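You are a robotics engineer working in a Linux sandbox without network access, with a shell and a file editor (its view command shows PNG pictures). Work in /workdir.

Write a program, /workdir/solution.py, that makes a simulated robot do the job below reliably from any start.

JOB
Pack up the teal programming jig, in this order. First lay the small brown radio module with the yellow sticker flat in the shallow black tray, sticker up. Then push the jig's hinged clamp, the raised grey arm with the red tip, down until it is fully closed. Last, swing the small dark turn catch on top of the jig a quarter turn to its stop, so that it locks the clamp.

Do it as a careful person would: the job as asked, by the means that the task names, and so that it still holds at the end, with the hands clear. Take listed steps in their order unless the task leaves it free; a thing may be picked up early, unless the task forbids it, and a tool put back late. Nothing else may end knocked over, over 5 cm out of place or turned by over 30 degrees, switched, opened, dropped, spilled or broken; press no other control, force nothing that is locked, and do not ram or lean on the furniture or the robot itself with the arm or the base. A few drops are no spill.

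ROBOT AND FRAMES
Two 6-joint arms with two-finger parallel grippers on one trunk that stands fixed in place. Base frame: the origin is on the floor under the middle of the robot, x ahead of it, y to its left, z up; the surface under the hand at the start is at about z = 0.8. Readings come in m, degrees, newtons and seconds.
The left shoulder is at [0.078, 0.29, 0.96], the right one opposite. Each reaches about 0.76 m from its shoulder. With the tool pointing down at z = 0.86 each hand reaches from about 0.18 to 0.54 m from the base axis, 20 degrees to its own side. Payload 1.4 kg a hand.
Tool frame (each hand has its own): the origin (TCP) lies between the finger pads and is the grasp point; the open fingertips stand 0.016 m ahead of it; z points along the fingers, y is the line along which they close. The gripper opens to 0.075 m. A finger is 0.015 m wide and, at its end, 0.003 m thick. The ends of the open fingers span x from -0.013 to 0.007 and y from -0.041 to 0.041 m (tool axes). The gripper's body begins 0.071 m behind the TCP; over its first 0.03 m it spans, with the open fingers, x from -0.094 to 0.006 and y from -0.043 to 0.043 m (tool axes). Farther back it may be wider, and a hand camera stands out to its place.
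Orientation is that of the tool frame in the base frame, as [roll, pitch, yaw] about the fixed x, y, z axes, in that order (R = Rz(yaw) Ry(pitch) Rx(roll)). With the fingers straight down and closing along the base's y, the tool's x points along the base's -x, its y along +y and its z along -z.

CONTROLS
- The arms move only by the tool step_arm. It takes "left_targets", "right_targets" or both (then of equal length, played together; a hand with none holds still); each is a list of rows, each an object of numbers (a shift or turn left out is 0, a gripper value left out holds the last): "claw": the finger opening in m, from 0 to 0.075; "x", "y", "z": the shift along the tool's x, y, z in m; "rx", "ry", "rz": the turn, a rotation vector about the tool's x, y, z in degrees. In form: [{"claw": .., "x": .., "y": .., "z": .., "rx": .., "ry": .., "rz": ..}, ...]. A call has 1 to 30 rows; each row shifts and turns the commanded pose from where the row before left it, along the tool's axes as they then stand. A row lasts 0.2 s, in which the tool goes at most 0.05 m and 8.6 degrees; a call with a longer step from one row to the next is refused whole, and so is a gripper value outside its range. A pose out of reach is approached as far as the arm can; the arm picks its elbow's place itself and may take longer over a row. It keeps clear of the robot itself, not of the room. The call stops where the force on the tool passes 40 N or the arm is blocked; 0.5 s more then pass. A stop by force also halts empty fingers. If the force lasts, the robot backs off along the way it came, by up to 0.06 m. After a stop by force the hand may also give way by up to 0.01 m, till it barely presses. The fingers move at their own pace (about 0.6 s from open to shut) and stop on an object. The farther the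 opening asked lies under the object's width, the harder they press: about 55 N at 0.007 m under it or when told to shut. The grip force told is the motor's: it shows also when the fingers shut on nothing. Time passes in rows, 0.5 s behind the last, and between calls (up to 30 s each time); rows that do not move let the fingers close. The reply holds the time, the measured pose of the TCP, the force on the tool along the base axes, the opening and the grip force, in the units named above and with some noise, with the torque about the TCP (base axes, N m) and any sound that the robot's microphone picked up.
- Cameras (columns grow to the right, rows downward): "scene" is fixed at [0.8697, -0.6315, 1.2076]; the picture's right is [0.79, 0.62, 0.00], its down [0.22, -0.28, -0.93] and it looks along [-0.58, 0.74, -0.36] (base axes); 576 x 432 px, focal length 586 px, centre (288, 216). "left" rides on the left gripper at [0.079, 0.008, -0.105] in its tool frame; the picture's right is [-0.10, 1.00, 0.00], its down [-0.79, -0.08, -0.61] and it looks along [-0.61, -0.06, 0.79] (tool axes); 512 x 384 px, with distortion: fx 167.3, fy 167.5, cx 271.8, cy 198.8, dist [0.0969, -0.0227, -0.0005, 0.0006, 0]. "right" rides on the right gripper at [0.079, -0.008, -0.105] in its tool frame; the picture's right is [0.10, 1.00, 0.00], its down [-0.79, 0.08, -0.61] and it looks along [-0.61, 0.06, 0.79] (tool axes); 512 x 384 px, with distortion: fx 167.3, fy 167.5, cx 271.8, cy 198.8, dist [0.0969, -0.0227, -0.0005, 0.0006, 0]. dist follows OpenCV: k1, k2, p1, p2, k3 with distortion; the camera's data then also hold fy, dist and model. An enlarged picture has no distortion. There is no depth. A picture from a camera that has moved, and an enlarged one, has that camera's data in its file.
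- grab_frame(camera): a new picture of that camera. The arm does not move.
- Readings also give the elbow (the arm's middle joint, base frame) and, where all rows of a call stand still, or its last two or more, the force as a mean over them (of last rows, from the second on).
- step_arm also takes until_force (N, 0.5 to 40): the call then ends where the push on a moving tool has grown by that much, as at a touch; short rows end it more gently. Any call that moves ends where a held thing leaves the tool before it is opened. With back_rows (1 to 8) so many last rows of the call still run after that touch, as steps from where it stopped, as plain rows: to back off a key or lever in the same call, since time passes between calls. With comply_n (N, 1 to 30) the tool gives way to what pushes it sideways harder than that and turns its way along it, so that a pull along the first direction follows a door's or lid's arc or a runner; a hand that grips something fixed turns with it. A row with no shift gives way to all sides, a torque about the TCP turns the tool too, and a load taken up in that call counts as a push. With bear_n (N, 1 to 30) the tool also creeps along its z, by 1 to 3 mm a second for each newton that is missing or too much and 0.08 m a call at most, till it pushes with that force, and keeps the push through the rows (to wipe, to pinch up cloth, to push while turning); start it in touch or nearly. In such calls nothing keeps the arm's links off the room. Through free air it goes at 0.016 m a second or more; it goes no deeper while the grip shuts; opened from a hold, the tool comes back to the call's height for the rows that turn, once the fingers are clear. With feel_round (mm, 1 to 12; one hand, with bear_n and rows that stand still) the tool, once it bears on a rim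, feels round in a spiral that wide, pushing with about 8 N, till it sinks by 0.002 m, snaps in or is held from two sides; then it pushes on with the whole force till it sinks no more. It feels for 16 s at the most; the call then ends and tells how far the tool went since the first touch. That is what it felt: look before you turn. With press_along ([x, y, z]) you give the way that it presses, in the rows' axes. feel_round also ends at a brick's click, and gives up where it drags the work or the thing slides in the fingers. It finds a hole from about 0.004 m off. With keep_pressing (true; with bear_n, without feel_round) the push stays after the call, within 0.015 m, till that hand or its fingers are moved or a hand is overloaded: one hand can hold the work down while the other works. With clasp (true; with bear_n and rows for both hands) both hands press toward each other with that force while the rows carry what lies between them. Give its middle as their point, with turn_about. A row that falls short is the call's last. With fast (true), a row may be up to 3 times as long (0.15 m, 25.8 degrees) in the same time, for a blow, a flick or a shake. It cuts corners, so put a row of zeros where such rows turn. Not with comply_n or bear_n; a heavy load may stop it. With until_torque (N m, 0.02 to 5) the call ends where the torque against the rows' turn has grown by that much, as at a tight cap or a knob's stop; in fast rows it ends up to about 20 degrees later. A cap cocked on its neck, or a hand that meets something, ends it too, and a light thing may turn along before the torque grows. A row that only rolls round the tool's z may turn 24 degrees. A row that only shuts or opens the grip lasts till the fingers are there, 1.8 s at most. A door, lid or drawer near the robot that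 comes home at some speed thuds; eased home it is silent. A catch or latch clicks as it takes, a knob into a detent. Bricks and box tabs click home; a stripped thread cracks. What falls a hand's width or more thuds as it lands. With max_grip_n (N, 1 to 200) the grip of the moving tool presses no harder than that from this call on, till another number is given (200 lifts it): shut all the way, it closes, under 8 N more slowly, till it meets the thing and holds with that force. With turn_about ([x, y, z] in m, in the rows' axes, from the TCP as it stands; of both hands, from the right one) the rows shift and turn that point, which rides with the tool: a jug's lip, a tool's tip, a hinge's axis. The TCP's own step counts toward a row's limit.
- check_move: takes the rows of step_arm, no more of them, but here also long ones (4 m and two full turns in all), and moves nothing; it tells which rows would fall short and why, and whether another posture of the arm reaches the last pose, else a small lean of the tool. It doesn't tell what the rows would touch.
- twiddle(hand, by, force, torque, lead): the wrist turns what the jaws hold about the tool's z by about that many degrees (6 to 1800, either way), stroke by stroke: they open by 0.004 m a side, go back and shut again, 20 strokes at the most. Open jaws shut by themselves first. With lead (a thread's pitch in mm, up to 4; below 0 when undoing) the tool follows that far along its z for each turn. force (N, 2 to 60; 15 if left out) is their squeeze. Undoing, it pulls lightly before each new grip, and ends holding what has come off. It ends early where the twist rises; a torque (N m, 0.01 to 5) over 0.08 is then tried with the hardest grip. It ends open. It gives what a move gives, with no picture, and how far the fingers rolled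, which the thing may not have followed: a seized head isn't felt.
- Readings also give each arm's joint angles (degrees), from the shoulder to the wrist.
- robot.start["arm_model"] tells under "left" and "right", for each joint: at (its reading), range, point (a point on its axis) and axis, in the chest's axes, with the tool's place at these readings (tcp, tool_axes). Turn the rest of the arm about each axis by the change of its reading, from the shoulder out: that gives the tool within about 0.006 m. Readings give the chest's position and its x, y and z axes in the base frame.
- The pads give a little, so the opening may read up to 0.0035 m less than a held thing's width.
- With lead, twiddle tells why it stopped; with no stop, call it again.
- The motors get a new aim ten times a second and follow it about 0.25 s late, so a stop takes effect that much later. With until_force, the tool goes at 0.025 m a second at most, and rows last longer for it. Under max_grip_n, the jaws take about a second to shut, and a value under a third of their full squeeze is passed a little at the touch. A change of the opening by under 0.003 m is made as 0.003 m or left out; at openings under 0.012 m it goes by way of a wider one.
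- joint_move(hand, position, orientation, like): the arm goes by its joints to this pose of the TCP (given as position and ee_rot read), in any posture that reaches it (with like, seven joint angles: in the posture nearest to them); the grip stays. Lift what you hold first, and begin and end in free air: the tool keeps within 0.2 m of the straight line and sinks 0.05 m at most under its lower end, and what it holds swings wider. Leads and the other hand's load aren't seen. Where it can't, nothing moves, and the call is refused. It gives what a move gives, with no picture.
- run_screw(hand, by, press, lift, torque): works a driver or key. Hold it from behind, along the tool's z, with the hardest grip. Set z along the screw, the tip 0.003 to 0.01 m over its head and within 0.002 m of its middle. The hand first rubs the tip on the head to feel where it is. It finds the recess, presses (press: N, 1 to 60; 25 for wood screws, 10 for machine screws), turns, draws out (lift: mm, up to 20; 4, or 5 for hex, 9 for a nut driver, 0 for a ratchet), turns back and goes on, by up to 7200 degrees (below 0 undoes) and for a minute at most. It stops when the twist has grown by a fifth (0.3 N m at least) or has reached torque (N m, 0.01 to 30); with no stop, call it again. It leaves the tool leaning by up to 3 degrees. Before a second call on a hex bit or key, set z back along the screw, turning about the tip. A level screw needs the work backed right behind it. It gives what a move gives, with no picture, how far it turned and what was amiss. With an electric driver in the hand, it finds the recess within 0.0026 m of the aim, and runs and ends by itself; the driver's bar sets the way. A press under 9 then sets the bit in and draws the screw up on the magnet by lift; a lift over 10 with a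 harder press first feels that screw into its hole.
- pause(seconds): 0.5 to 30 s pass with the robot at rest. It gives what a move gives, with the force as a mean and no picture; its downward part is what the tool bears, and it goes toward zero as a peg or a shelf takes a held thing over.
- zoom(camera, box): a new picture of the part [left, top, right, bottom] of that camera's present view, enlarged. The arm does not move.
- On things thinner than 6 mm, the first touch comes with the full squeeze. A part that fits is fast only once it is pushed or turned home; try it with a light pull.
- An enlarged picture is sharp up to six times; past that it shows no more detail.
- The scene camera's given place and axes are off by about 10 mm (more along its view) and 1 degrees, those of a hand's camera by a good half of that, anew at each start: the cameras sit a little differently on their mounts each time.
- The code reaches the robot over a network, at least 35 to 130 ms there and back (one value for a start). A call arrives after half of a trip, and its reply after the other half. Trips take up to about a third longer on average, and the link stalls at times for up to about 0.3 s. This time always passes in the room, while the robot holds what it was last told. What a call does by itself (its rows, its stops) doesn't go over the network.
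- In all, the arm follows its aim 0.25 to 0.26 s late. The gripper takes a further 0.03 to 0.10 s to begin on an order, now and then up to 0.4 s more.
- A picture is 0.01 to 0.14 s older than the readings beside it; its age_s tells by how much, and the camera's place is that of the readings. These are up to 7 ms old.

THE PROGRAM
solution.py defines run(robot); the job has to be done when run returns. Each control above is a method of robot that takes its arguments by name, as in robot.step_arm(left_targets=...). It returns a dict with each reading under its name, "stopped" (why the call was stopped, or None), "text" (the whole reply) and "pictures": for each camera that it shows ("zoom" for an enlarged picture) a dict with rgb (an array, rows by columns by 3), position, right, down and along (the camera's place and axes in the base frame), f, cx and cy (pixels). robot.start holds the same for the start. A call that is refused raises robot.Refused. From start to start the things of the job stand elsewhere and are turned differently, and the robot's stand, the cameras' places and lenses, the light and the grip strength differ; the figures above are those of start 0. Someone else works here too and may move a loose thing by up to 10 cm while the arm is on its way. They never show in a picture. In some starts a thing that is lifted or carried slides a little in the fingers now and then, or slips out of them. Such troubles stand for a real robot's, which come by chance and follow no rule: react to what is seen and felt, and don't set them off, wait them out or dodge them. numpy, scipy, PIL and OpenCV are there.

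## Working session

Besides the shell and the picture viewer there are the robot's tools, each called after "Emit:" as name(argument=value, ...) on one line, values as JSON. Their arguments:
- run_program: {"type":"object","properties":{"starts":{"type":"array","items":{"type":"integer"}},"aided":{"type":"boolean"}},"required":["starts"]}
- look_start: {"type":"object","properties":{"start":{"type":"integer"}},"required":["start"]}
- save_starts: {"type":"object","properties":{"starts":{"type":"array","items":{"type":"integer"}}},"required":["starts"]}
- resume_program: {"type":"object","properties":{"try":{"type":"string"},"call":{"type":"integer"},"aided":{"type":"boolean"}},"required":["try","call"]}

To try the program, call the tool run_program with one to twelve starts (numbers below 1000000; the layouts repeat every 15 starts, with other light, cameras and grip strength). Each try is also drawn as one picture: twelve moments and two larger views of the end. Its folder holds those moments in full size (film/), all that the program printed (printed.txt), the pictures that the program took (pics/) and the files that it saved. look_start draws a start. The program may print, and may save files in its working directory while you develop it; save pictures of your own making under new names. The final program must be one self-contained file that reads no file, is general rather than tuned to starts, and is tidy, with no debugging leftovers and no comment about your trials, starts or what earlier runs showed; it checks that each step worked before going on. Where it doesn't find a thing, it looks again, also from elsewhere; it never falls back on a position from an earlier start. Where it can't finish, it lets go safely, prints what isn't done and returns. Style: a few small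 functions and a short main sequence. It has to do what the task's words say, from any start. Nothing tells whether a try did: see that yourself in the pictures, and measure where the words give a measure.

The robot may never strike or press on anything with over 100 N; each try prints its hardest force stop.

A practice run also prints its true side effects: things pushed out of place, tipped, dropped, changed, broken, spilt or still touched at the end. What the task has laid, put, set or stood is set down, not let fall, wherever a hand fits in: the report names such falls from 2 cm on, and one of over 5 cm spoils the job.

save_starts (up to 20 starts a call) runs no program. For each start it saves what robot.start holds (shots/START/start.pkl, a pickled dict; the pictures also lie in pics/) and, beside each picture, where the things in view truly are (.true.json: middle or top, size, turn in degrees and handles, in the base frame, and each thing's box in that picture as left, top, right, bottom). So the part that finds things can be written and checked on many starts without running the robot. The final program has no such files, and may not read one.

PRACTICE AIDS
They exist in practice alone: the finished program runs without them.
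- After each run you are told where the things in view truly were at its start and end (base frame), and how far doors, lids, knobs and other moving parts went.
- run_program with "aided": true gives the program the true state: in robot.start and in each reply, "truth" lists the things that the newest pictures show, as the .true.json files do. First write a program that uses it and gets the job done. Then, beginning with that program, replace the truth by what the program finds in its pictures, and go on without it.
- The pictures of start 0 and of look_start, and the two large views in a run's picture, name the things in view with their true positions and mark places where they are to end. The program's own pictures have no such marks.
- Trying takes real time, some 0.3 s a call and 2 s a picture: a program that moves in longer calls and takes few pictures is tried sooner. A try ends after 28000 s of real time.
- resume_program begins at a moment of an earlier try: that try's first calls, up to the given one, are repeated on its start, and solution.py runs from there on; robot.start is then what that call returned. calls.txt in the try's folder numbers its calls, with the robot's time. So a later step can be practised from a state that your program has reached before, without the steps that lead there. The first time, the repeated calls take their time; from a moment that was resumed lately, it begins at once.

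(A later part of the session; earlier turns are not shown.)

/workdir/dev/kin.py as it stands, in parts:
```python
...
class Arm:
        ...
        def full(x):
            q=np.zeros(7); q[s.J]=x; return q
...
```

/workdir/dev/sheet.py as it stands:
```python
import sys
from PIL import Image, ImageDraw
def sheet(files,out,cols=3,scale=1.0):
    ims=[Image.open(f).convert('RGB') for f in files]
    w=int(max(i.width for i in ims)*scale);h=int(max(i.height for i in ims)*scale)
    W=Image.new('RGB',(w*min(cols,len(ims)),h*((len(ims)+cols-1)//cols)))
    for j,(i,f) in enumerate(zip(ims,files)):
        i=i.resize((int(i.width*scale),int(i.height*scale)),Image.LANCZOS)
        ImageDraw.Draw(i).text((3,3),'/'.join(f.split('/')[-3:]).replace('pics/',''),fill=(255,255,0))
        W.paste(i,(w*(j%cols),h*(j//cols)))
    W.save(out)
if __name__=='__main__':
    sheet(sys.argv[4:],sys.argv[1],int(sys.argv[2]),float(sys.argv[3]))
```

Emit:
run_program(starts=[0,2], aided=true)

```text
start 0: the program ran to its end; ended at 55 s after 66 calls; force stops 0; side effects: none; picture: runs/003_start0/film.png
truly, at the start (base frame, m): spare radio module with the yellow sticker middle [0.43, 0.002, 0.805], turned -5.0 degrees; black module tray middle [0.371, -0.191, 0.804], turned 60.0 degrees; jig clamp middle [0.646, 0.074, 0.881], turned to 105.0 degrees (shut 0.0, open 105.0); jig turn catch middle [0.593, 0.102, 0.852], turned to 90.0 degrees (shut 0.0, open 90.0); START key middle [0.554, -0.008, 0.83], slid to -0.0 (shut 0.0, open 0.002); spare radio module with the orange sticker middle [0.39, -0.359, 0.805], turned -90.0 degrees; module programming jig middle [0.59, 0.04, 0.823], turned -90.0 degrees; tester contact arm middle [0.549, -0.306, 0.834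], turned to -40.0 degrees (shut -40.0, open 0.0); coin cell tester middle [0.54, -0.33, 0.811], turned -90.0 degrees; spare radio module with the blue sticker middle [0.39, -0.459, 0.805], turned -90.0 degrees
truly, at the end (base frame, m): spare radio module with the yellow sticker middle [0.43, 0.002, 0.805], turned -5.0 degrees; black module tray middle [0.371, -0.191, 0.804], turned 60.0 degrees; jig clamp middle [0.646, 0.074, 0.881], turned to 105.0 degrees (shut 0.0, open 105.0); jig turn catch middle [0.593, 0.102, 0.852], turned to 90.0 degrees (shut 0.0, open 90.0); module programming jig middle [0.59, 0.04, 0.823], turned -90.0 degrees; START key middle [0.554, -0.008, 0.83], slid to -0.0 (shut 0.0, open 0.002); spare radio module with the orange sticker middle [0.39, -0.359, 0.805], turned -90.0 degrees; tester contact arm middle [0.549, -0.306, 0.834], turned to -40.0 degrees (shut -40.0, open 0.0); yellow screen cloth middle [0.754, 0.119, 0.803], its own corners [[0.685, 0.184, 0.803], [0.692, 0.056, 0.805], [0.819, 0.057, 0.803], [0.813, 0.185, 0.803]], 100% lying open; coin cell tester middle [0.54, -0.33, 0.811], turned -90.0 degrees; spare radio module with the blue sticker middle [0.39, -0.459, 0.805], turned -90.0 degrees
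truly, parts that move: jig clamp turns from 0 (shut) to 105 (open) degrees: 105 at the start, 105 to 105 on the way, 105 at the end; jig turn catch turns from 0 (shut) to 90 (open) degrees: 90 at the start, 90 to 90 on the way, 90 at the end; START key slides from 0 (shut) to 2 (open) mm: -0 at the start, -0 to -0 on the way, -0 at the end; tester contact arm turns from -40 (shut) to 0 (open) degrees: -40 at the start, -40 to -40 on the way, -40 at the end; PING key slides from 0 (shut) to 2 (open) mm: -0 at the start, -0 to -0 on the way, -0 at the end; console power switch turns from -12 (shut) to 12 (open) degrees: 12 at the start, 12 to 12 on the way, 12 at the end; LOG key slides from 0 (shut) to 2 (open) mm: -0 at the start, -0 to -0 on the way, -0 at the end; METER key slides from 0 (shut) to 2 (open) mm: -0 at the start, -0 to -0 on the way, -0 at the end
eft want [0.526 0.108 0.917] err mm [-1.4 -0.8 -5.6] rot [0.2 0.8 0.3] F [7.0, -3.1, -0.7] w 0.075 None []
left want [0.526 0.11  0.917] err mm [-0.8 -0.8 -5.7] rot [0.2 0.8 0.3] F [4.7, -2.2, 0.7] w 0.075 None []
left want [0.526 0.112 0.917] err mm [-0.3 -0.9 -4.8] rot [0.1 0.7 0.3] F [5.3, -2.2, 0.8] w 0.075 None []
left want [0.526 0.11  0.917] err mm [-0.7  0.2 -4.9] rot [0.2 0.8 0.2] F [4.1, -1.3, 0.1] w 0.075 None []
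left want [0.526 0.108 0.917] err mm [-1.5  0.8 -4.9] rot [0.2 0.8 0.1] F [0.6, 0.5, -0.2] w 0.075 None []
left want [0.526 0.106 0.917] err mm [-1.9  1.8 -4.8] rot [0.2 0.8 0. ] F [0.6, 0.5, -1.4] w 0.075 None []
left want [0.526 0.104 0.917] err mm [-2.4  2.1 -4.9] rot [ 0.2  0.7 -0.2] F [-1.0, 1.0, -1.0] w 0.075 None []
left want [0.526 0.102 0.917] err mm [-3.   2.2 -5. ] rot [ 0.2  0.7 -0.2] F [-0.3, 1.3, -0.8] w 0.075 None []
left want [0.526 0.102 0.919] err mm [-2.1  1.5 -5.2] rot [ 0.1  0.5 -0.2] F [-1.3, 1.5, -1.2] w 0.075 None []
left want [0.526 0.102 0.921] err mm [-0.8  1.  -5.1] rot [ 0.   0.3 -0.2] F [-1.8, 0.6, -1.5] w 0.075 None []
left want [0.526 0.102 0.923] err mm [-0.6  1.  -5.4] rot [ 0.   0.3 -0.2] F [-1.4, 1.7, -1.5] w 0.075 None []
left want [0.526 0.102 0.925] err mm [-1.   1.4 -7.3] rot [ 0.1  0.5 -0.2] F [-0.3, 0.8, -1.8] w 0.075 None []
left want [0.526 0.102 0.927] err mm [-0.4  1.  -7.4] rot [ 0.1  0.5 -0.2] F [-0.3, 0.4, -2.2] w 0.075 None []
left want [0.526 0.102 0.925] err mm [-0.4  1.1 -5.4] rot [ 0.1  0.5 -0.2] F [1.1, -0.2, -1.5] w 0.075 None []
left want [0.526 0.102 0.923] err mm [-0.3  1.2 -3.5] rot [ 0.1  0.5 -0.2] F [2.6, -0.5, -0.7] w 0.075 None []
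left want [0.526 0.102 0.921] err mm [ 0.   0.6 -1.2] rot [ 0.   0.3 -0.2] F [3.6, -1.2, 0.6] w 0.075 None []
left want [0.526 0.102 0.919] err mm [0.2 0.5 0.7] rot [ 0.   0.2 -0.2] F [2.5, -0.3, 1.0] w 0.075 None []
left want [0.526 0.102 0.917] err mm [-0.4  0.3  0. ] rot [-0.   0.1 -0.2] F [2.8, -0.3, 0.3] w 0.075 None []
left want [0.42 0.25 1.  ] err mm [-0.6 -0.6 -3.8] rot [-0.1  0.6 -0.1] F [2.4, 0.9, -1.1] w 0.075 None []
left want [0.42 0.25 1.  ] err mm [-0.6 -0.6 -3.8] rot [-0.1  0.6 -0.1] F [2.1, 0.4, 0.1] w 0.075 None []
left want [0.42 0.25 1.  ] err mm [-0.8 -0.8 -2.8] rot [-0.2  0.4 -0.1] F [1.9, -0.5, 0.0] w 0.05 None []
left want [0.42 0.25 1.  ] err mm [-1.  -1.1 -2.6] rot [-0.1  0.3 -0.1] F [1.6, -1.3, 0.1] w 0.0251 None []
left want [0.42 0.25 1.  ] err mm [-0.8 -0.9 -2.3] rot [-0.   0.4 -0.1] F [0.8, -0.8, 1.1] w 0.0 None []

start 2: the program ran to its end; ended at 48 s after 66 calls; force stops 0; side effects: none; picture: runs/003_start2/film.png
truly, at the start (base frame, m): spare radio module with the yellow sticker middle [0.27, 0.006, 0.805], turned 72.0 degrees; black module tray middle [0.423, -0.27, 0.804], turned 6.0 degrees; jig clamp middle [0.646, 0.024, 0.881], turned to 105.0 degrees (shut 0.0, open 105.0); jig turn catch middle [0.593, 0.052, 0.852], turned to 90.0 degrees (shut 0.0, open 90.0); START key middle [0.554, -0.058, 0.83], slid to -0.0 (shut 0.0, open 0.002); module programming jig middle [0.59, -0.01, 0.823], turned -90.0 degrees; tester contact arm middle [0.549, -0.356, 0.834], turned to -40.0 degrees (shut -40.0, open 0.0)
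truly, at the end (base frame, m): spare radio module with the yellow sticker middle [0.27, 0.006, 0.805], turned 72.0 degrees; black module tray middle [0.423, -0.27, 0.804], turned 6.0 degrees; jig clamp middle [0.646, 0.024, 0.881], turned to 105.0 degrees (shut 0.0, open 105.0); jig turn catch middle [0.593, 0.052, 0.852], turned to 90.0 degrees (shut 0.0, open 90.0); START key middle [0.554, -0.058, 0.83], slid to -0.0 (shut 0.0, open 0.002); module programming jig middle [0.59, -0.01, 0.823], turned -90.0 degrees; yellow screen cloth middle [0.754, 0.069, 0.803], its own corners [[0.685, 0.134, 0.803], [0.692, 0.006, 0.805], [0.819, 0.007, 0.803], [0.813, 0.134, 0.803]], 100% lying open; tester contact arm middle [0.549, -0.356, 0.834], turned to -40.0 degrees (shut -40.0, open 0.0)
truly, parts that move: jig clamp turns from 0 (shut) to 105 (open) degrees: 105 at the start, 105 to 105 on the way, 105 at the end; jig turn catch turns from 0 (shut) to 90 (open) degrees: 90 at the start, 90 to 90 on the way, 90 at the end; START key slides from 0 (shut) to 2 (open) mm: -0 at the start, -0 to -0 on the way, -0 at the end; tester contact arm turns from -40 (shut) to 0 (open) degrees: -40 at the start, -40 to -40 on the way, -40 at the end; PING key slides from 0 (shut) to 2 (open) mm: -0 at the start, -0 to -0 on the way, -0 at the end; console power switch turns from -12 (shut) to 12 (open) degrees: 12 at the start, 12 to 12 on the way, 12 at the end; LOG key slides from 0 (shut) to 2 (open) mm: -0 at the start, -0 to -0 on the way, -0 at the end; METER key slides from 0 (shut) to 2 (open) mm: -0 at the start, -0 to -0 on the way, -0 at the end
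 [0.526 0.058 0.917] err mm [-1.4 -1.  -6.9] rot [0.6 0.6 0.3] F [5.7, -4.2, 0.5] w 0.075 None []
left want [0.526 0.06  0.917] err mm [-0.8 -1.1 -6.9] rot [0.6 0.6 0.3] F [6.9, -3.6, 1.6] w 0.075 None []
left want [0.526 0.062 0.917] err mm [-0.8 -1.1 -7.2] rot [0.6 0.7 0.3] F [4.8, -2.6, -0.2] w 0.075 None []
left want [0.526 0.06  0.917] err mm [-1.1  1.  -6.9] rot [0.6 0.7 0.3] F [3.6, -2.8, 0.3] w 0.075 None []
left want [0.526 0.058 0.917] err mm [-1.4  1.9 -6.8] rot [0.6 0.7 0.2] F [0.9, -0.7, -1.7] w 0.075 None []
left want [0.526 0.056 0.917] err mm [-2.1  2.8 -6.7] rot [0.6 0.7 0.1] F [-0.1, -0.4, -1.8] w 0.075 None []
left want [0.526 0.054 0.917] err mm [-2.2  3.2 -6. ] rot [ 0.5  0.5 -0. ] F [-1.4, 1.3, -1.3] w 0.075 None []
left want [0.526 0.052 0.917] err mm [-1.9  2.6 -3.8] rot [ 0.3  0.3 -0.1] F [0.2, 0.6, -0.6] w 0.075 None []
left want [0.526 0.052 0.919] err mm [-1.2  2.2 -4.3] rot [ 0.2  0.2 -0.2] F [-1.2, 1.6, -2.2] w 0.075 None []
left want [0.526 0.052 0.921] err mm [-1.1  1.8 -5.4] rot [ 0.2  0.2 -0.2] F [-2.0, 1.3, -2.1] w 0.075 None []
left want [0.526 0.052 0.923] err mm [-0.7  1.6 -5.6] rot [ 0.2  0.2 -0.2] F [-1.2, 1.5, -2.2] w 0.075 None []
left want [0.526 0.052 0.925] err mm [-0.5  1.8 -6.3] rot [ 0.3  0.3 -0.1] F [-1.0, 1.6, -1.6] w 0.075 None []
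left want [0.526 0.052 0.927] err mm [-0.6  1.6 -7. ] rot [ 0.4  0.4 -0.1] F [-1.5, 1.4, -1.9] w 0.075 None []
left want [0.526 0.052 0.925] err mm [-0.7  1.4 -5.4] rot [ 0.4  0.4 -0.1] F [0.5, 0.3, 0.1] w 0.075 None []
left want [0.526 0.052 0.923] err mm [-0.7  1.5 -3.2] rot [ 0.4  0.4 -0.1] F [1.8, -0.1, -0.6] w 0.075 None []
left want [0.526 0.052 0.921] err mm [-0.7  1.1 -1.7] rot [ 0.3  0.3 -0.1] F [2.3, -0.5, 0.5] w 0.075 None []
left want [0.526 0.052 0.919] err mm [-0.6  1.  -0.6] rot [ 0.2  0.2 -0.2] F [3.6, -1.4, 1.5] w 0.075 None []
left want [0.526 0.052 0.917] err mm [-0.2  0.7  1. ] rot [ 0.2  0.  -0.2] F [3.0, -0.7, 0.8] w 0.075 None []
left want [0.42 0.25 1.  ] err mm [ 1.4 -3.9 -1. ] rot [ 0.   0.3 -0.6] F [3.4, -3.5, 0.0] w 0.075 None []
left want [0.42 0.25 1.  ] err mm [ 1.4 -3.8 -1.2] rot [ 0.   0.3 -0.7] F [2.6, -3.0, 0.7] w 0.075 None []
left want [0.42 0.25 1.  ] err mm [ 0.4 -2.5 -1.8] rot [-0.1  0.3 -0.2] F [1.7, -0.8, -2.4] w 0.0499 None []
left want [0.42 0.25 1.  ] err mm [ 0.5 -2.9 -1.6] rot [-0.2  0.1 -0.2] F [1.3, 0.0, -0.9] w 0.0251 None []
left want [0.42 0.25 1.  ] err mm [ 0.7 -2.6 -1.2] rot [ 0.2  0.3 -0.3] F [1.4, -1.7, -0.9] w 0.0 None []
```

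```bash
cd /workdir; head -32 runs/003_start0/printed.txt | cut -c1-200; cd runs/003_start0/pics; ls *zoom.png | tr '\n' ' '; python3 /workdir/dev/sheet.py /tmp/a.png 4 0.85 $(ls *zoom.png | tail -11) ../../003_start2/pics/002_zoom.png
```

```text
left want [0.466 0.102 0.947] err mm [-3.7 -1.1  3.3] rot [-0.3  0.   0.2] F [-5.2, 2.7, -1.9] w 0.075 None []
left want [0.486 0.052 0.907] err mm [-3.9  1.9  2.6] rot [-0.1  0.  -0.1] F [-4.2, 3.9, -0.6] w 0.075 None []
left want [0.516 0.112 0.907] err mm [-1.2  0.2 -4.9] rot [0.8 0.8 0.4] F [4.7, -3.3, 0.2] w 0.075 None []
left want [0.546 0.112 0.887] err mm [-0.2 -1.9  4.5] rot [-0.1 -0.1  0.3] F [1.1, -2.1, 0.5] w 0.075 None []
left want [0.526 0.162 0.897] err mm [-0.3 -1.  -6.6] rot [0.2 0.3 0.5] F [2.6, -0.2, -1.2] w 0.075 None []
left want [0.526 0.062 0.897] err mm [-0.4  0.8  3.9] rot [-0.4 -0.4 -0.3] F [-3.2, 2.4, 0.1] w 0.075 None []
left want [0.566 0.082 0.927] err mm [-1.  -1.2 -5.9] rot [0.3 0.6 0.2] F [1.0, -0.9, -1.4] w 0.075 None []
left want [0.526 0.102 0.917] err mm [-2.4  0.1 -7.7] rot [0.  0.6 0.1] F [-2.0, 1.0, -3.8] w 0.075 None []
left want [0.526 0.102 0.917] err mm [-2.3  0.3 -7.4] rot [0.  0.6 0.1] F [-0.7, -0.5, -2.0] w 0.075 None []
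left want [0.526 0.102 0.917] err mm [-2.2  0.3 -7.3] rot [0.  0.6 0.1] F [-0.4, 0.1, -2.4] w 0.075 None []
left want [0.528 0.102 0.917] err mm [-2.4 -0.3 -4.8] rot [-0.   0.5  0.2] F [-1.9, -1.1, -2.1] w 0.075 None []
left want [0.53  0.102 0.917] err mm [-1.9 -1.  -1.7] rot [-0.2 -0.   0.2] F [-2.1, 0.5, -1.1] w 0.075 None []
left want [0.532 0.102 0.917] err mm [-2.1 -1.5  1.4] rot [-0.3 -0.3  0.2] F [-5.0, 1.1, -1.4] w 0.075 None []
left want [0.534 0.102 0.917] err mm [-1.6 -1.7  2.8] rot [-0.4 -0.5  0.2] F [-3.4, 2.1, -1.1] w 0.075 None []
left want [0.536 0.102 0.917] err mm [-1.4 -2.   2.6] rot [-0.4 -0.5  0.2] F [-5.7, 0.8, -0.9] w 0.075 None []
left want [0.534 0.102 0.917] err mm [ 0.5 -2.3  2.7] rot [-0.4 -0.5  0.2] F [-2.3, 0.8, 0.6] w 0.075 None []
left want [0.532 0.102 0.917] err mm [ 2.1 -2.2  2.4] rot [-0.4 -0.5  0.2] F [1.6, -2.0, 0.9] w 0.075 None []
left want [0.53  0.102 0.917] err mm [ 0.9 -1.4 -1.8] rot [-0.1  0.1  0.2] F [3.5, -1.5, 1.0] w 0.075 None []
left want [0.528 0.102 0.917] err mm [-0.6 -0.3 -5.8] rot [0.1 0.7 0.1] F [3.1, -2.0, -1.1] w 0.075 None []
left want [0.526 0.102 0.917] err mm [-0.3  0.2 -5.3] rot [0.2 0.8 0.1] F [4.0, -1.3, -0.4] w 0.075 None []
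left want [0.526 0.104 0.917] err mm [-0.5 -0.9 -6.3] rot [0.2 0.9 0.2] F [5.4, -2.8, 0.3] w 0.075 None []
left want [0.526 0.106 0.917] err mm [-1.3 -1.1 -6.3] rot [0.2 0.9 0.2] F [3.6, -3.0, -0.9] w 0.075 None []
left want [0.526 0.108 0.917] err mm [-1.4 -0.8 -5.6] rot [0.2 0.8 0.3] F [7.0, -3.1, -0.7] w 0.075 None []
left want [0.526 0.11  0.917] err mm [-0.8 -0.8 -5.7] rot [0.2 0.8 0.3] F [4.7, -2.2, 0.7] w 0.075 None []
left want [0.526 0.112 0.917] err mm [-0.3 -0.9 -4.8] rot [0.1 0.7 0.3] F [5.3, -2.2, 0.8] w 0.075 None []
left want [0.526 0.11  0.917] err mm [-0.7  0.2 -4.9] rot [0.2 0.8 0.2] F [4.1, -1.3, 0.1] w 0.075 None []
left want [0.526 0.108 0.917] err mm [-1.5  0.8 -4.9] rot [0.2 0.8 0.1] F [0.6, 0.5, -0.2] w 0.075 None []
left want [0.526 0.106 0.917] err mm [-1.9  1.8 -4.8] rot [0.2 0.8 0. ] F [0.6, 0.5, -1.4] w 0.075 None []
left want [0.526 0.104 0.917] err mm [-2.4  2.1 -4.9] rot [ 0.2  0.7 -0.2] F [-1.0, 1.0, -1.0] w 0.075 None []
left want [0.526 0.102 0.917] err mm [-3.   2.2 -5. ] rot [ 0.2  0.7 -0.2] F [-0.3, 1.3, -0.8] w 0.075 None []
left want [0.526 0.102 0.919] err mm [-2.1  1.5 -5.2] rot [ 0.1  0.5 -0.2] F [-1.3, 1.5, -1.2] w 0.075 None []
left want [0.526 0.102 0.921] err mm [-0.8  1.  -5.1] rot [ 0.   0.3 -0.2] F [-1.8, 0.6, -1.5] w 0.075 None []
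001_zoom.png 002_zoom.png 003_zoom.png 006_zoom.png 009_zoom.png 013_zoom.png 016_zoom.png 019_zoom.png 023_zoom.png 026_zoom.png 068_zoom.png 071_zoom.png 073_zoom.png 075_zoom.png 
```

View /tmp/a.png

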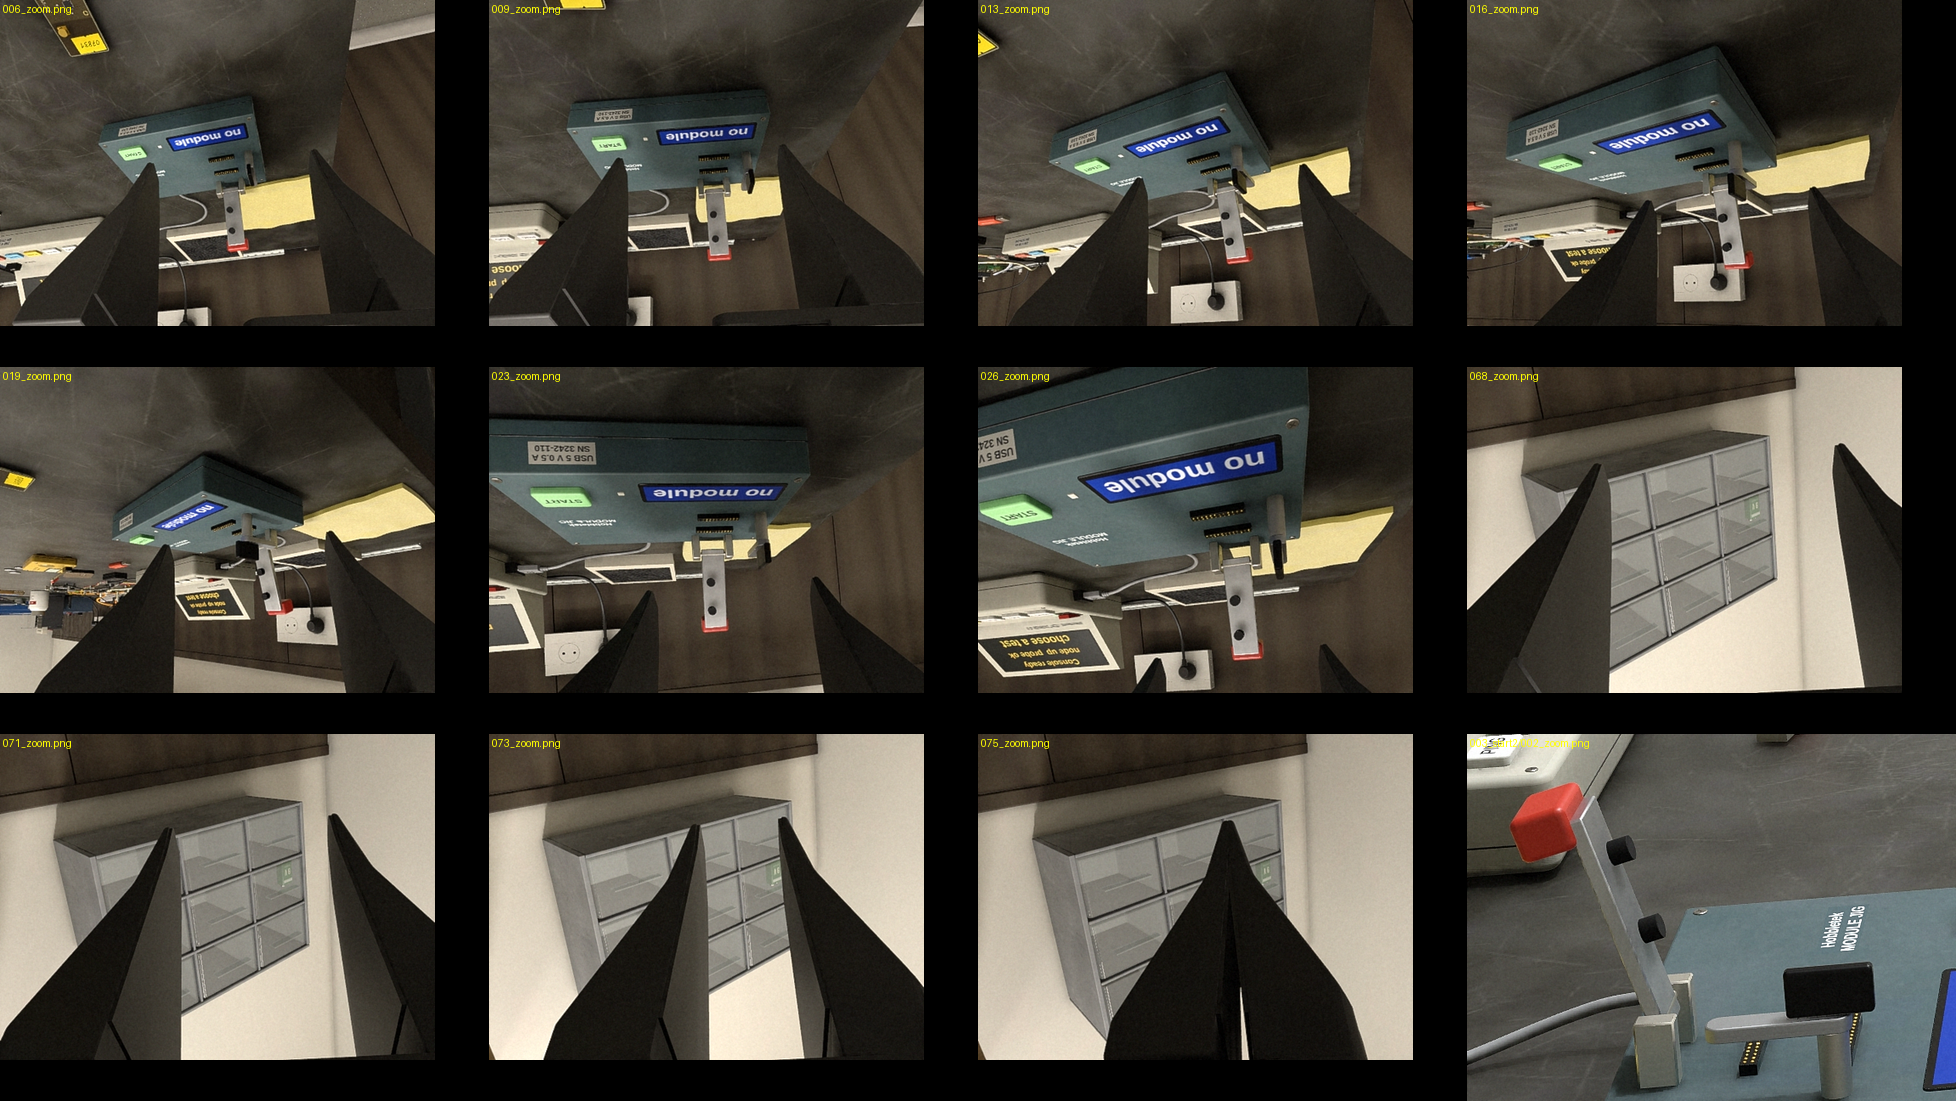

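```bash
cd /workdir/dev; cat > rect.py <<'E'
import pickle,numpy as np,cv2,sys
def proj(pic,P):
    d=np.asarray(P)-pic['position']; z=d@pic['along']
    return np.stack([pic['cx']+pic['f']*(d@pic['right'])/z,pic['cy']+pic['f']*(d@pic['down'])/z],-1)
def grid(im,step=50):
    im=im.copy()
    return im
L0=pickle.load(open('../runs/003_start0/log.pkl','rb')); L2=pickle.load(open('../runs/003_start2/log.pkl','rb'))
ims=[L0[1][1]['pictures']['zoom']['rgb'],L2[1][1]['pictures']['zoom']['rgb']]
cv2.imwrite('/tmp/a.png',np.hstack([cv2.resize(i,None,fx=1.7,fy=1.7,interpolation=cv2.INTER_CUBIC) for i in ims])[...,::-1])
for t,r in L0[:8]:
    print(t,{k:{a:b for a,b in p.items() if a!='rgb'} for k,p in r['pictures'].items()} if t in('full','jig') else '')
E
python3 rect.py
```

```text
start 
scene_jig 
scene_catch 
scene_mod 
m 
full {'left': {'position': array([0.3549, 0.1281, 1.0224]), 'right': array([0.2581, 0.9657, 0.0278]), 'down': array([ 0.5104, -0.1608,  0.8448]), 'along': array([ 0.8203, -0.2039, -0.5344]), 'f': 167.3, 'cx': 271.8, 'cy': 198.8, 'fy': 167.5, 'dist': array([ 0.0969, -0.0227, -0.0005,  0.0006,  0.    ]), 'model': 'radial', 'age_s': 0.119}}
jig {'zoom': {'position': array([0.3549, 0.1281, 1.0224]), 'right': array([0.2581, 0.9657, 0.0278]), 'down': array([ 0.5104, -0.1608,  0.8449]), 'along': array([ 0.8203, -0.2039, -0.5343]), 'f': 344.7, 'cx': 266.8, 'cy': 214.1, 'age_s': 0.113}}
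m 
```

View /tmp/a.png

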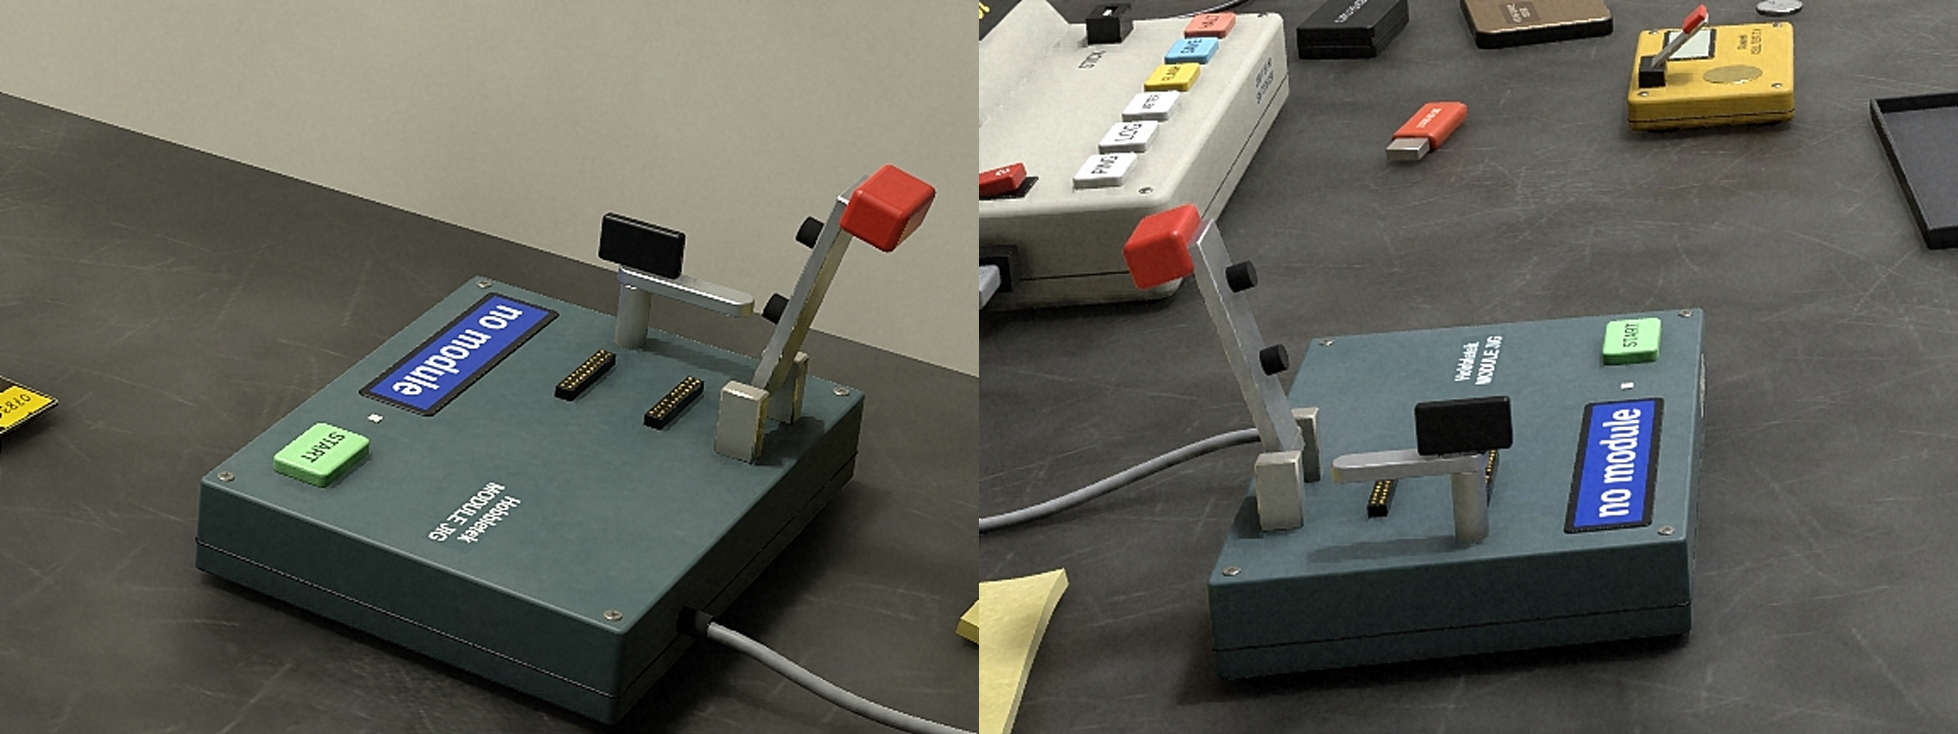

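```bash
cd /workdir/dev; cat > ba.py <<'E'
import pickle,numpy as np,cv2
from scipy.optimize import least_squares
from scipy.spatial.transform import Rotation as Rot
np.set_printoptions(precision=4,suppress=True,linewidth=170)
L0=pickle.load(open('../runs/003_start0/log.pkl','rb')); L2=pickle.load(open('../runs/003_start2/log.pkl','rb'))
pics=[L0[1][1]['pictures']['zoom'],L2[1][1]['pictures']['zoom']]; Js=[np.array([.59,.04,.8]),np.array([.59,-.01,.8])]
O=dict(s1=[(484,283),(1665,530)],s2=[(226,476),(1685,314)],s3=[(613,615),(1327,342)],s4=[(842,391),(1231,570)],led=[(375,417),(1627,385)],start=[(322,449),(1631,337)],
d1=[(497,297),(1645,522)],d2=[(549,314),(1575,529)],d3=[(425,411),(1590,404)],d4=[(371,393),(1655,400)],w1=[(604,213),(1509,396)],w2=[(684,233),(1417,402)],w3=[(599,257),(1512,447)],w4=[(682,277),(1418,453)],tip=[(752,303),(1334,468)],red=[(889,208),(1163,247)])
names=list(O); uv=np.array([O[n] for n in names],float); uv[:,1,0]-=979; uv=(uv+.5)/1.7-.5
def cam(k,x):
    p=pics[k]; R=Rot.from_rotvec(x[:3]).as_matrix()@np.array([p['right'],p['down'],p['along']]).T
    return p['position']-Js[k]+x[3:],R
def pr(k,x,P):
    c,R=cam(k,x); d=(P-c)@R; p=pics[k]
    return d[...,:2]/d[...,2:]*p['f']+[p['cx'],p['cy']]
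def f(x):
    P=x[12:].reshape(-1,3); D=dict(zip(names,P))
    r=[(pr(k,x[6*k:6*k+6],P)-uv[:,k]).ravel() for k in (0,1)]
    S=P[:4]
    c=np.r_[D['start']-[-.036,-.048,.032],S.mean(0)[:2],S[:,2]-S[:,2].mean(),S[0,0]-S[1,0],S[2,0]-S[3,0],S[0,1]-S[3,1],S[1,1]-S[2,1],((D['w1']+D['w2']+D['w3']+D['w4'])/4)[1]-.062]*5000
    return np.r_[np.concatenate(r),c,x[[0,1,2,6,7,8]]/0.017*.5,x[[3,4,5,9,10,11]]/0.01*.5]
r=least_squares(f,np.r_[np.zeros(12),np.tile([0,0,.03],len(names))])
print(np.abs(r.fun).max(),r.x[:12])
for n,p in zip(names,r.x[12:].reshape(-1,3)): print(n,p*1000)
out=[]
s=5000
yy,xx=np.meshgrid(np.arange(0.08,-0.08,-1/s),np.arange(0.06,-0.06,-1/s))
z=r.x[12:].reshape(-1,3)[6:10,2].mean()
m=pr(0,r.x[:6],np.stack([xx,yy,z+0*xx],-1)).astype('f4'); im=cv2.remap(pics[0]['rgb'],m[...,0],m[...,1],cv2.INTER_CUBIC)
for v in range(-80,81,10):
    cv2.line(im,(int(400-v*5),0),(int(400-v*5),12),(255,255,0)); cv2.putText(im,str(v),(int(392-v*5),24),0,.4,(255,255,0))
    cv2.line(im,(0,int(300-v*5)),(12,int(300-v*5)),(255,255,0)); cv2.putText(im,str(v),(14,int(304-v*5)),0,.4,(255,255,0))
out.append(im)
p=L2[2][1]['pictures']['zoom']; pics[1]=p
for y0 in (0.042,):
    xx,zz=np.meshgrid(np.arange(-0.03,0.09,1/6667),np.arange(0.115,0.025,-1/6667))
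    m=pr(1,r.x[6:12],np.stack([xx,y0+0*xx,zz],-1)).astype('f4'); im=cv2.remap(p['rgb'],m[...,0],m[...,1],cv2.INTER_CUBIC)[:600]
    for v in range(-30,120,10):
        cv2.line(im,(int((v+30)*6.667),0),(int((v+30)*6.667),12),(255,255,0)); cv2.putText(im,str(v),(int((v+29)*6.667),24),0,.4,(255,255,0))
        cv2.line(im,(0,int((115-v)*6.667)),(12,int((115-v)*6.667)),(255,255,0)); cv2.putText(im,str(v),(14,int((115.5-v)*6.667)),0,.4,(255,255,0))
    out.append(im)
cv2.imwrite('/tmp/a.png',np.hstack(out)[...,::-1])
pickle.dump(r.x[:12],open('ba.pkl','wb'))
E
python3 ba.py
```

```text
1.0708348397916438 [ 0.0051 -0.0002  0.018   0.0038 -0.013   0.0036 -0.0141 -0.0073 -0.0024 -0.0006  0.0148 -0.004 ]
s1 [-49.9511  69.8591  28.9615]
s2 [-49.9375 -69.8726  28.9655]
s3 [ 49.892  -69.8848  28.9546]
s4 [49.8991 69.8532 28.9684]
led [-36.0875 -19.9665  29.3464]
start [-35.976  -47.9829  32.    ]
d1 [-44.4436  64.7711  28.8092]
d2 [-28.2794  64.1854  28.5971]
d3 [-27.3313  -9.2984  29.437 ]
d4 [-43.7062  -8.3309  29.0971]
w1 [-14.9919  61.5341  63.284 ]
w2 [ 6.4303 61.942  63.8035]
w3 [-14.9581  61.8457  50.3172]
w4 [ 7.0601 62.6539 51.1046]
tip [26.2137 62.9148 49.3293]
red [65.9233 34.0628 97.5864]
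```

View /tmp/a.png

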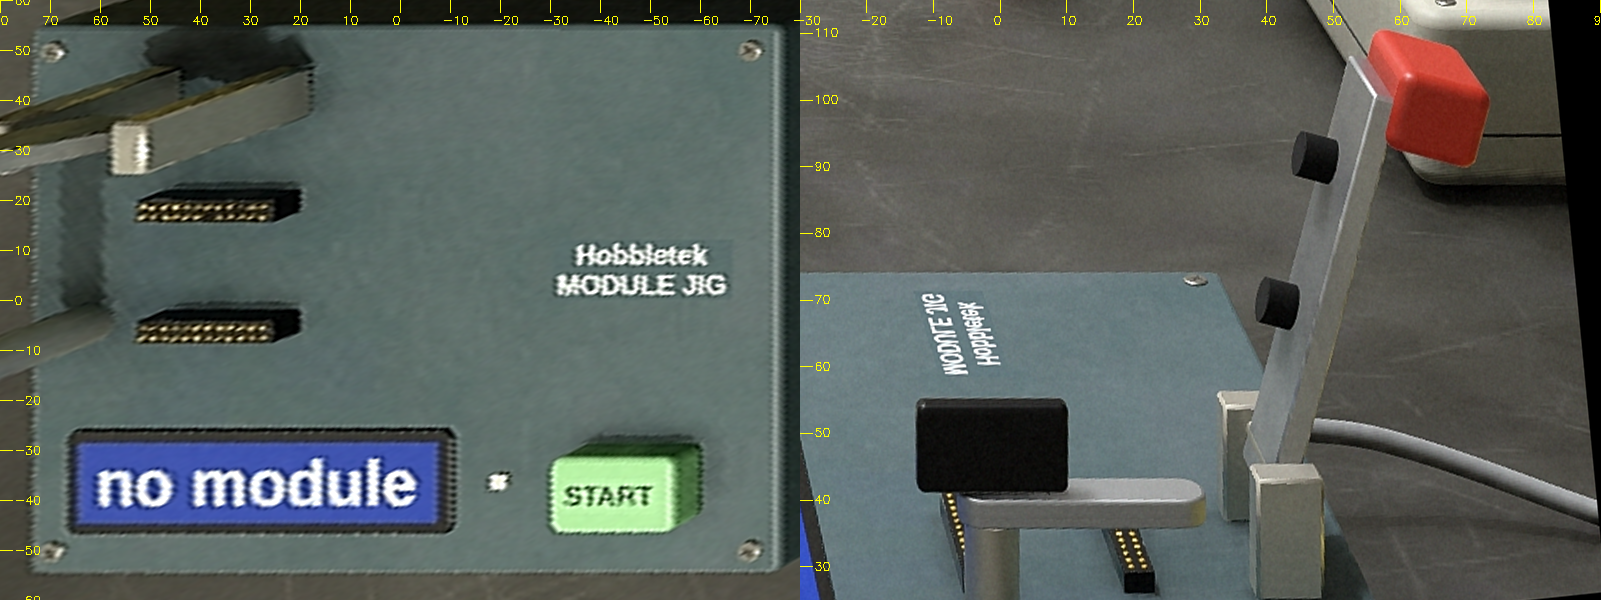

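```bash
cd /workdir/dev; cat > vis.py <<'E'
import numpy as np, cv2, itertools, pickle
from scipy.optimize import least_squares
from scipy.ndimage import map_coordinates, gaussian_filter1d
from scipy.spatial.transform import Rotation as Rot
np.set_printoptions(precision=2,suppress=True,linewidth=170)
def rot(v): return Rot.from_rotvec(v,degrees=True).as_matrix()
def frame(R=np.eye(3),p=(0,0,0)):
    T=np.eye(4); T[:3,:3]=R; T[:3,3]=p; return T
def apply(T,P): return np.asarray(P)@T[:3,:3].T+T[:3,3]
def cam_frame(pic): return frame(np.array([pic['right'],pic['down'],pic['along']]).T,pic['position'])
def project(pic,P):
    d=apply(np.linalg.inv(cam_frame(pic)),P)
    return d[...,:2]/d[...,2:]*pic['f']+[pic['cx']-.5,pic['cy']-.5]
def block(c,size,r=0):
    return (np.array(c)+np.array(list(itertools.product((-.5,.5),repeat=3)))*np.maximum(np.array(size)-2*r,0))/1000, r/1000
def hues(rgb):
    r,g,b=cv2.GaussianBlur(rgb.astype('f4'),(0,0),.7).transpose(2,0,1)
    s=r+g+b+30
    return dict(blue=b-r,green=g-(r+b)/2,red=r-g,light=(r+g+b)/3,dark=-(r+g+b)/3,yellow=(r+g)/2-b,teal=(g+b)/2-r)
def jig_parts(clamp=105,catch=90):
    P=[('blue',)+block((-36,28,28.8),(16,72,0)),('green',)+block((-36,-48,30),(16,22,4),1),]
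    c,r=block((-59.4,0,9),(13,18,13),2)
    P.append(('red',apply(frame(rot([0,clamp,0]),(.042,.034,.042)),c),r))
    P.append(('light',)+block((-55,-48,20),(0,30,10)))
    return P
def outline(pic,T,pts,r,n=6):
    W=apply(T,pts); uv=project(pic,W)
    h=cv2.convexHull(uv.astype('f4'),returnPoints=False)[:,0]
    X=[];N=[]
    for a,b in zip(h,np.roll(h,-1)):
        d=uv[b]-uv[a]; L=np.linalg.norm(d)
        if L<4: continue
        nn=np.array([d[1],-d[0]])/L
        k=max(int(L/n),2)
        for s in np.linspace(.12,.88,k): X.append(pts[a]+s*(pts[b]-pts[a])); N.append(nn)
    X=np.array(X).reshape(-1,3); N=np.array(N).reshape(-1,2)
    pad=r*pic['f']/((apply(T,X)-pic['position'])@pic['along'])
    return X,N,pad
def edges(img,uv,N,reach):
    s=np.arange(-reach-2,reach+2.01,.25)
    q=uv[:,None]+s[None,:,None]*N[:,None]
    v=map_coordinates(img,[q[...,1],q[...,0]],order=1,cval=np.nan)
    g=-gaussian_filter1d(v,2.5,axis=1,order=1)*4
    g=np.nan_to_num(g)[:,8:-8]; s=s[8:-8]
    k=g.argmax(1)
    return s[k],g.max(1)*((k>0)&(k<len(s)-1))
def fit(pic,T,parts,reaches=(14,8,5,3,2.5),ret=False):
    H=hues(pic['rgb'])
    for reach in reaches:
        D=[]
        for i,(hue,pts,r) in enumerate(parts):
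            X,N,pad=outline(pic,T,pts,r)
            if not len(X): continue
            uv=project(pic,apply(T,X))+pad[:,None]*N
            s,g=edges(H[hue],uv,N,reach)
            ok=g>max(3,.35*np.percentile(g,80))
            D.append((X[ok],N[ok],((uv+s[:,None]*N)*N).sum(1)[ok]-pad[ok],np.full(ok.sum(),i)))
        X,N,t,idx=[np.concatenate(a) for a in zip(*D)]
        def mv(x): return T@frame(rot(x[:3]),x[3:]/1000)
        def f(x): return (project(pic,apply(mv(x),X))*N).sum(1)-t
        r=least_squares(lambda x:np.r_[f(x),x*.02],np.zeros(6),loss='cauchy',f_scale=max(reach/6,.4))
        T=mv(r.x); e=f(r.x)
    if ret: return T,(X,N,t,idx,e)
    return T
def blob(mask):
    n,lab,st,c=cv2.connectedComponentsWithStats(mask.astype('u1'))
    k=1+st[1:,4].argmax(); ys,xs=np.nonzero(lab==k)
    m=cv2.moments(cv2.convexHull(np.c_[xs,ys])); return np.array([m['m10'],m['m01']])/m['m00']
def ray(pic,uv):
    d=cam_frame(pic)[:3,:3]@np.r_[(uv-[pic['cx']-.5,pic['cy']-.5])/pic['f'],1]; return d/np.linalg.norm(d)
def align(pic,T):
    r,g,b=cv2.GaussianBlur(pic['rgb'].astype('f4'),(0,0),1).transpose(2,0,1)
    a=[ray(pic,blob((b>1.6*g)&(b>1.9*r)&(b>60))),ray(pic,blob((g>1.2*r)&(g>1.25*b)&(g>100)))]
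    m=apply(T,np.array([[-36,28,29],[-36,-48,30]])/1000)-pic['position']; dist=np.linalg.norm(m,axis=1); m/=dist[:,None]
    R=Rot.align_vectors(a,m,weights=[10,1])[0].as_matrix()
    return frame(R,pic['position']-R@pic['position'])@T
def draw(pic,T,parts,k=2):
    im=cv2.resize(pic['rgb'],None,fx=k,fy=k,interpolation=cv2.INTER_CUBIC)
    for hue,pts,r in parts:
        X,N,pad=outline(pic,T,pts,r,3); uv=project(pic,apply(T,X))+pad[:,None]*N
        for u in uv: cv2.circle(im,tuple(np.round((u+.5)*k-.5).astype(int)),0,(255,0,255),-1)
    return im
if __name__=='__main__':
    ims=[]
    for st,J in ((0,(.59,.04,.8)),(2,(.59,-.01,.8))):
        L=pickle.load(open(f'../runs/003_start{st}/log.pkl','rb'))
        for i,(tag,r) in enumerate(L):
            if tag!='jig': continue
            pic=r['pictures']['zoom']; T0=frame(p=J)
            T,(X,N,t,idx,e)=fit(pic,align(pic,T0),jig_parts(),ret=True)
            E=T0@np.linalg.inv(T); m=L[i-2][1]
            tcp=np.array(m['left_position'])
            print(st,m['left_joint angles'],'rot',Rot.from_matrix(E[:3,:3]).as_rotvec(degrees=True),'tcp',(apply(E,tcp)-tcp)*1000,'n',np.bincount(idx),'res',np.array([np.mean(e[idx==k]) for k in range(4)]),round(np.median(abs(e)),2))
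            ims.append(draw(pic,T,jig_parts()+[('dark',)+block((-4,62,57),(22,4,13),1),('teal',)+block((0,0,14),(110,150,28),2)]))
    cv2.imwrite('/tmp/a.png',np.vstack([np.hstack([ims[3][:680],ims[5][:680]]),np.hstack([ims[8][:680],ims[13][:680]])])[...,::-1])
E
python3 vis.py
```

```text
0 [26.8, 31.3, 0.0, 71.1, 58.3, 95.5, 16.2] rot [-0.24  3.48  0.91] tcp [ 8.07  5.12 -9.2 ] n [33 10  3  8] res [ 0.03 -0.25  2.3  -0.44] 0.15
0 [32.1, 38.3, 0.0, 69.9, 50.1, 102.9, 29.5] rot [3.06 2.74 5.35] tcp [ 5.01 -2.45 -6.98] n [39 14  2 12] res [ 0.06  0.27  0.29 -0.23] 0.11
0 [22.7, 29.6, 0.0, 88.8, 27.7, 90.9, 0.6] rot [0.2  2.33 1.79] tcp [  2.44  -0.25 -12.97] n [42 13  3 10] res [ 0.01  0.21 -0.56 -0.4 ] 0.18
0 [21.2, 29.5, 0.0, 96.9, 8.5, 89.6, -0.3] rot [-0.71  3.62  0.69] tcp [-2.03  1.42 -9.49] n [44  8  8  3] res [-0.16 -0.09  0.18 -0.55] 0.2
0 [11.0, 25.7, 0.0, 101.7, 13.1, 67.1, -25.2] rot [0.4  2.86 2.41] tcp [ -1.82  -2.88 -11.78] n [28  8  7  4] res [-0.26  0.23  0.41 -0.49] 0.28
0 [34.6, 32.1, 0.0, 91.8, 15.1, 122.2, 32.1] rot [1.87 1.97 6.05] tcp [  6.18  -0.72 -10.  ] n [55 21  1 23] res [0.13 0.81 2.81 0.17] 0.16
0 [27.2, 28.1, 0.0, 101.6, -7.9, 105.0, 8.9] rot [-0.34  2.06  1.83] tcp [  2.99  -1.13 -14.24] n [82 23  6  5] res [ 0.07 -0.14 -0.13 -0.89] 0.13
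2 [31.8, 38.9, 0.0, 59.0, 63.4, 97.1, 21.0] rot [8.23 4.05 4.51] tcp [-12.29 -21.54  17.37] n [31 10  4 10] res [-0.15  0.01  0.05 -0.48] 0.18
2 [36.7, 48.2, 0.0, 52.3, 59.0, 104.1, 34.0] rot [5.63 1.72 2.77] tcp [ -5.31 -10.45  -0.05] n [38 11  4 11] res [0.02 0.29 1.51 0.11] 0.09
2 [28.4, 34.3, 0.0, 81.5, 30.2, 94.0, 5.2] rot [ 2.23  1.06 -2.04] tcp [-8.89  1.74 -4.11] n [39 10  5  9] res [-0.04 -0.23  0.55 -0.21] 0.17
2 [27.0, 34.1, 0.0, 90.4, 10.9, 93.5, 3.8] rot [ 0.8   1.82 -2.76] tcp [-12.74   3.37  -4.34] n [40  5  7 14] res [-0.06  1.06  0.27 -0.51] 0.48
2 [17.6, 28.0, 0.0, 97.8, 13.1, 71.3, -20.2] rot [ 3.12  0.45 -0.7 ] tcp [-9.49  2.31 -5.97] n [26  8  7  4] res [-0.14 -0.07  0.16 -0.09] 0.21
2 [39.5, 39.1, 0.0, 79.9, 22.5, 125.4, 36.4] rot [5.36 1.77 5.44] tcp [ -8.58 -11.16  -3.48] n [50 23  2 20] res [0.02 0.54 1.7  0.25] 0.2
2 [32.7, 33.4, 0.0, 93.1, -3.5, 109.7, 11.9] rot [ 3.21  1.59 -0.03] tcp [-12.39  -2.35  -7.82] n [72 26  4  7] res [-0.05 -0.65 -0.65  1.65] 0.08
```

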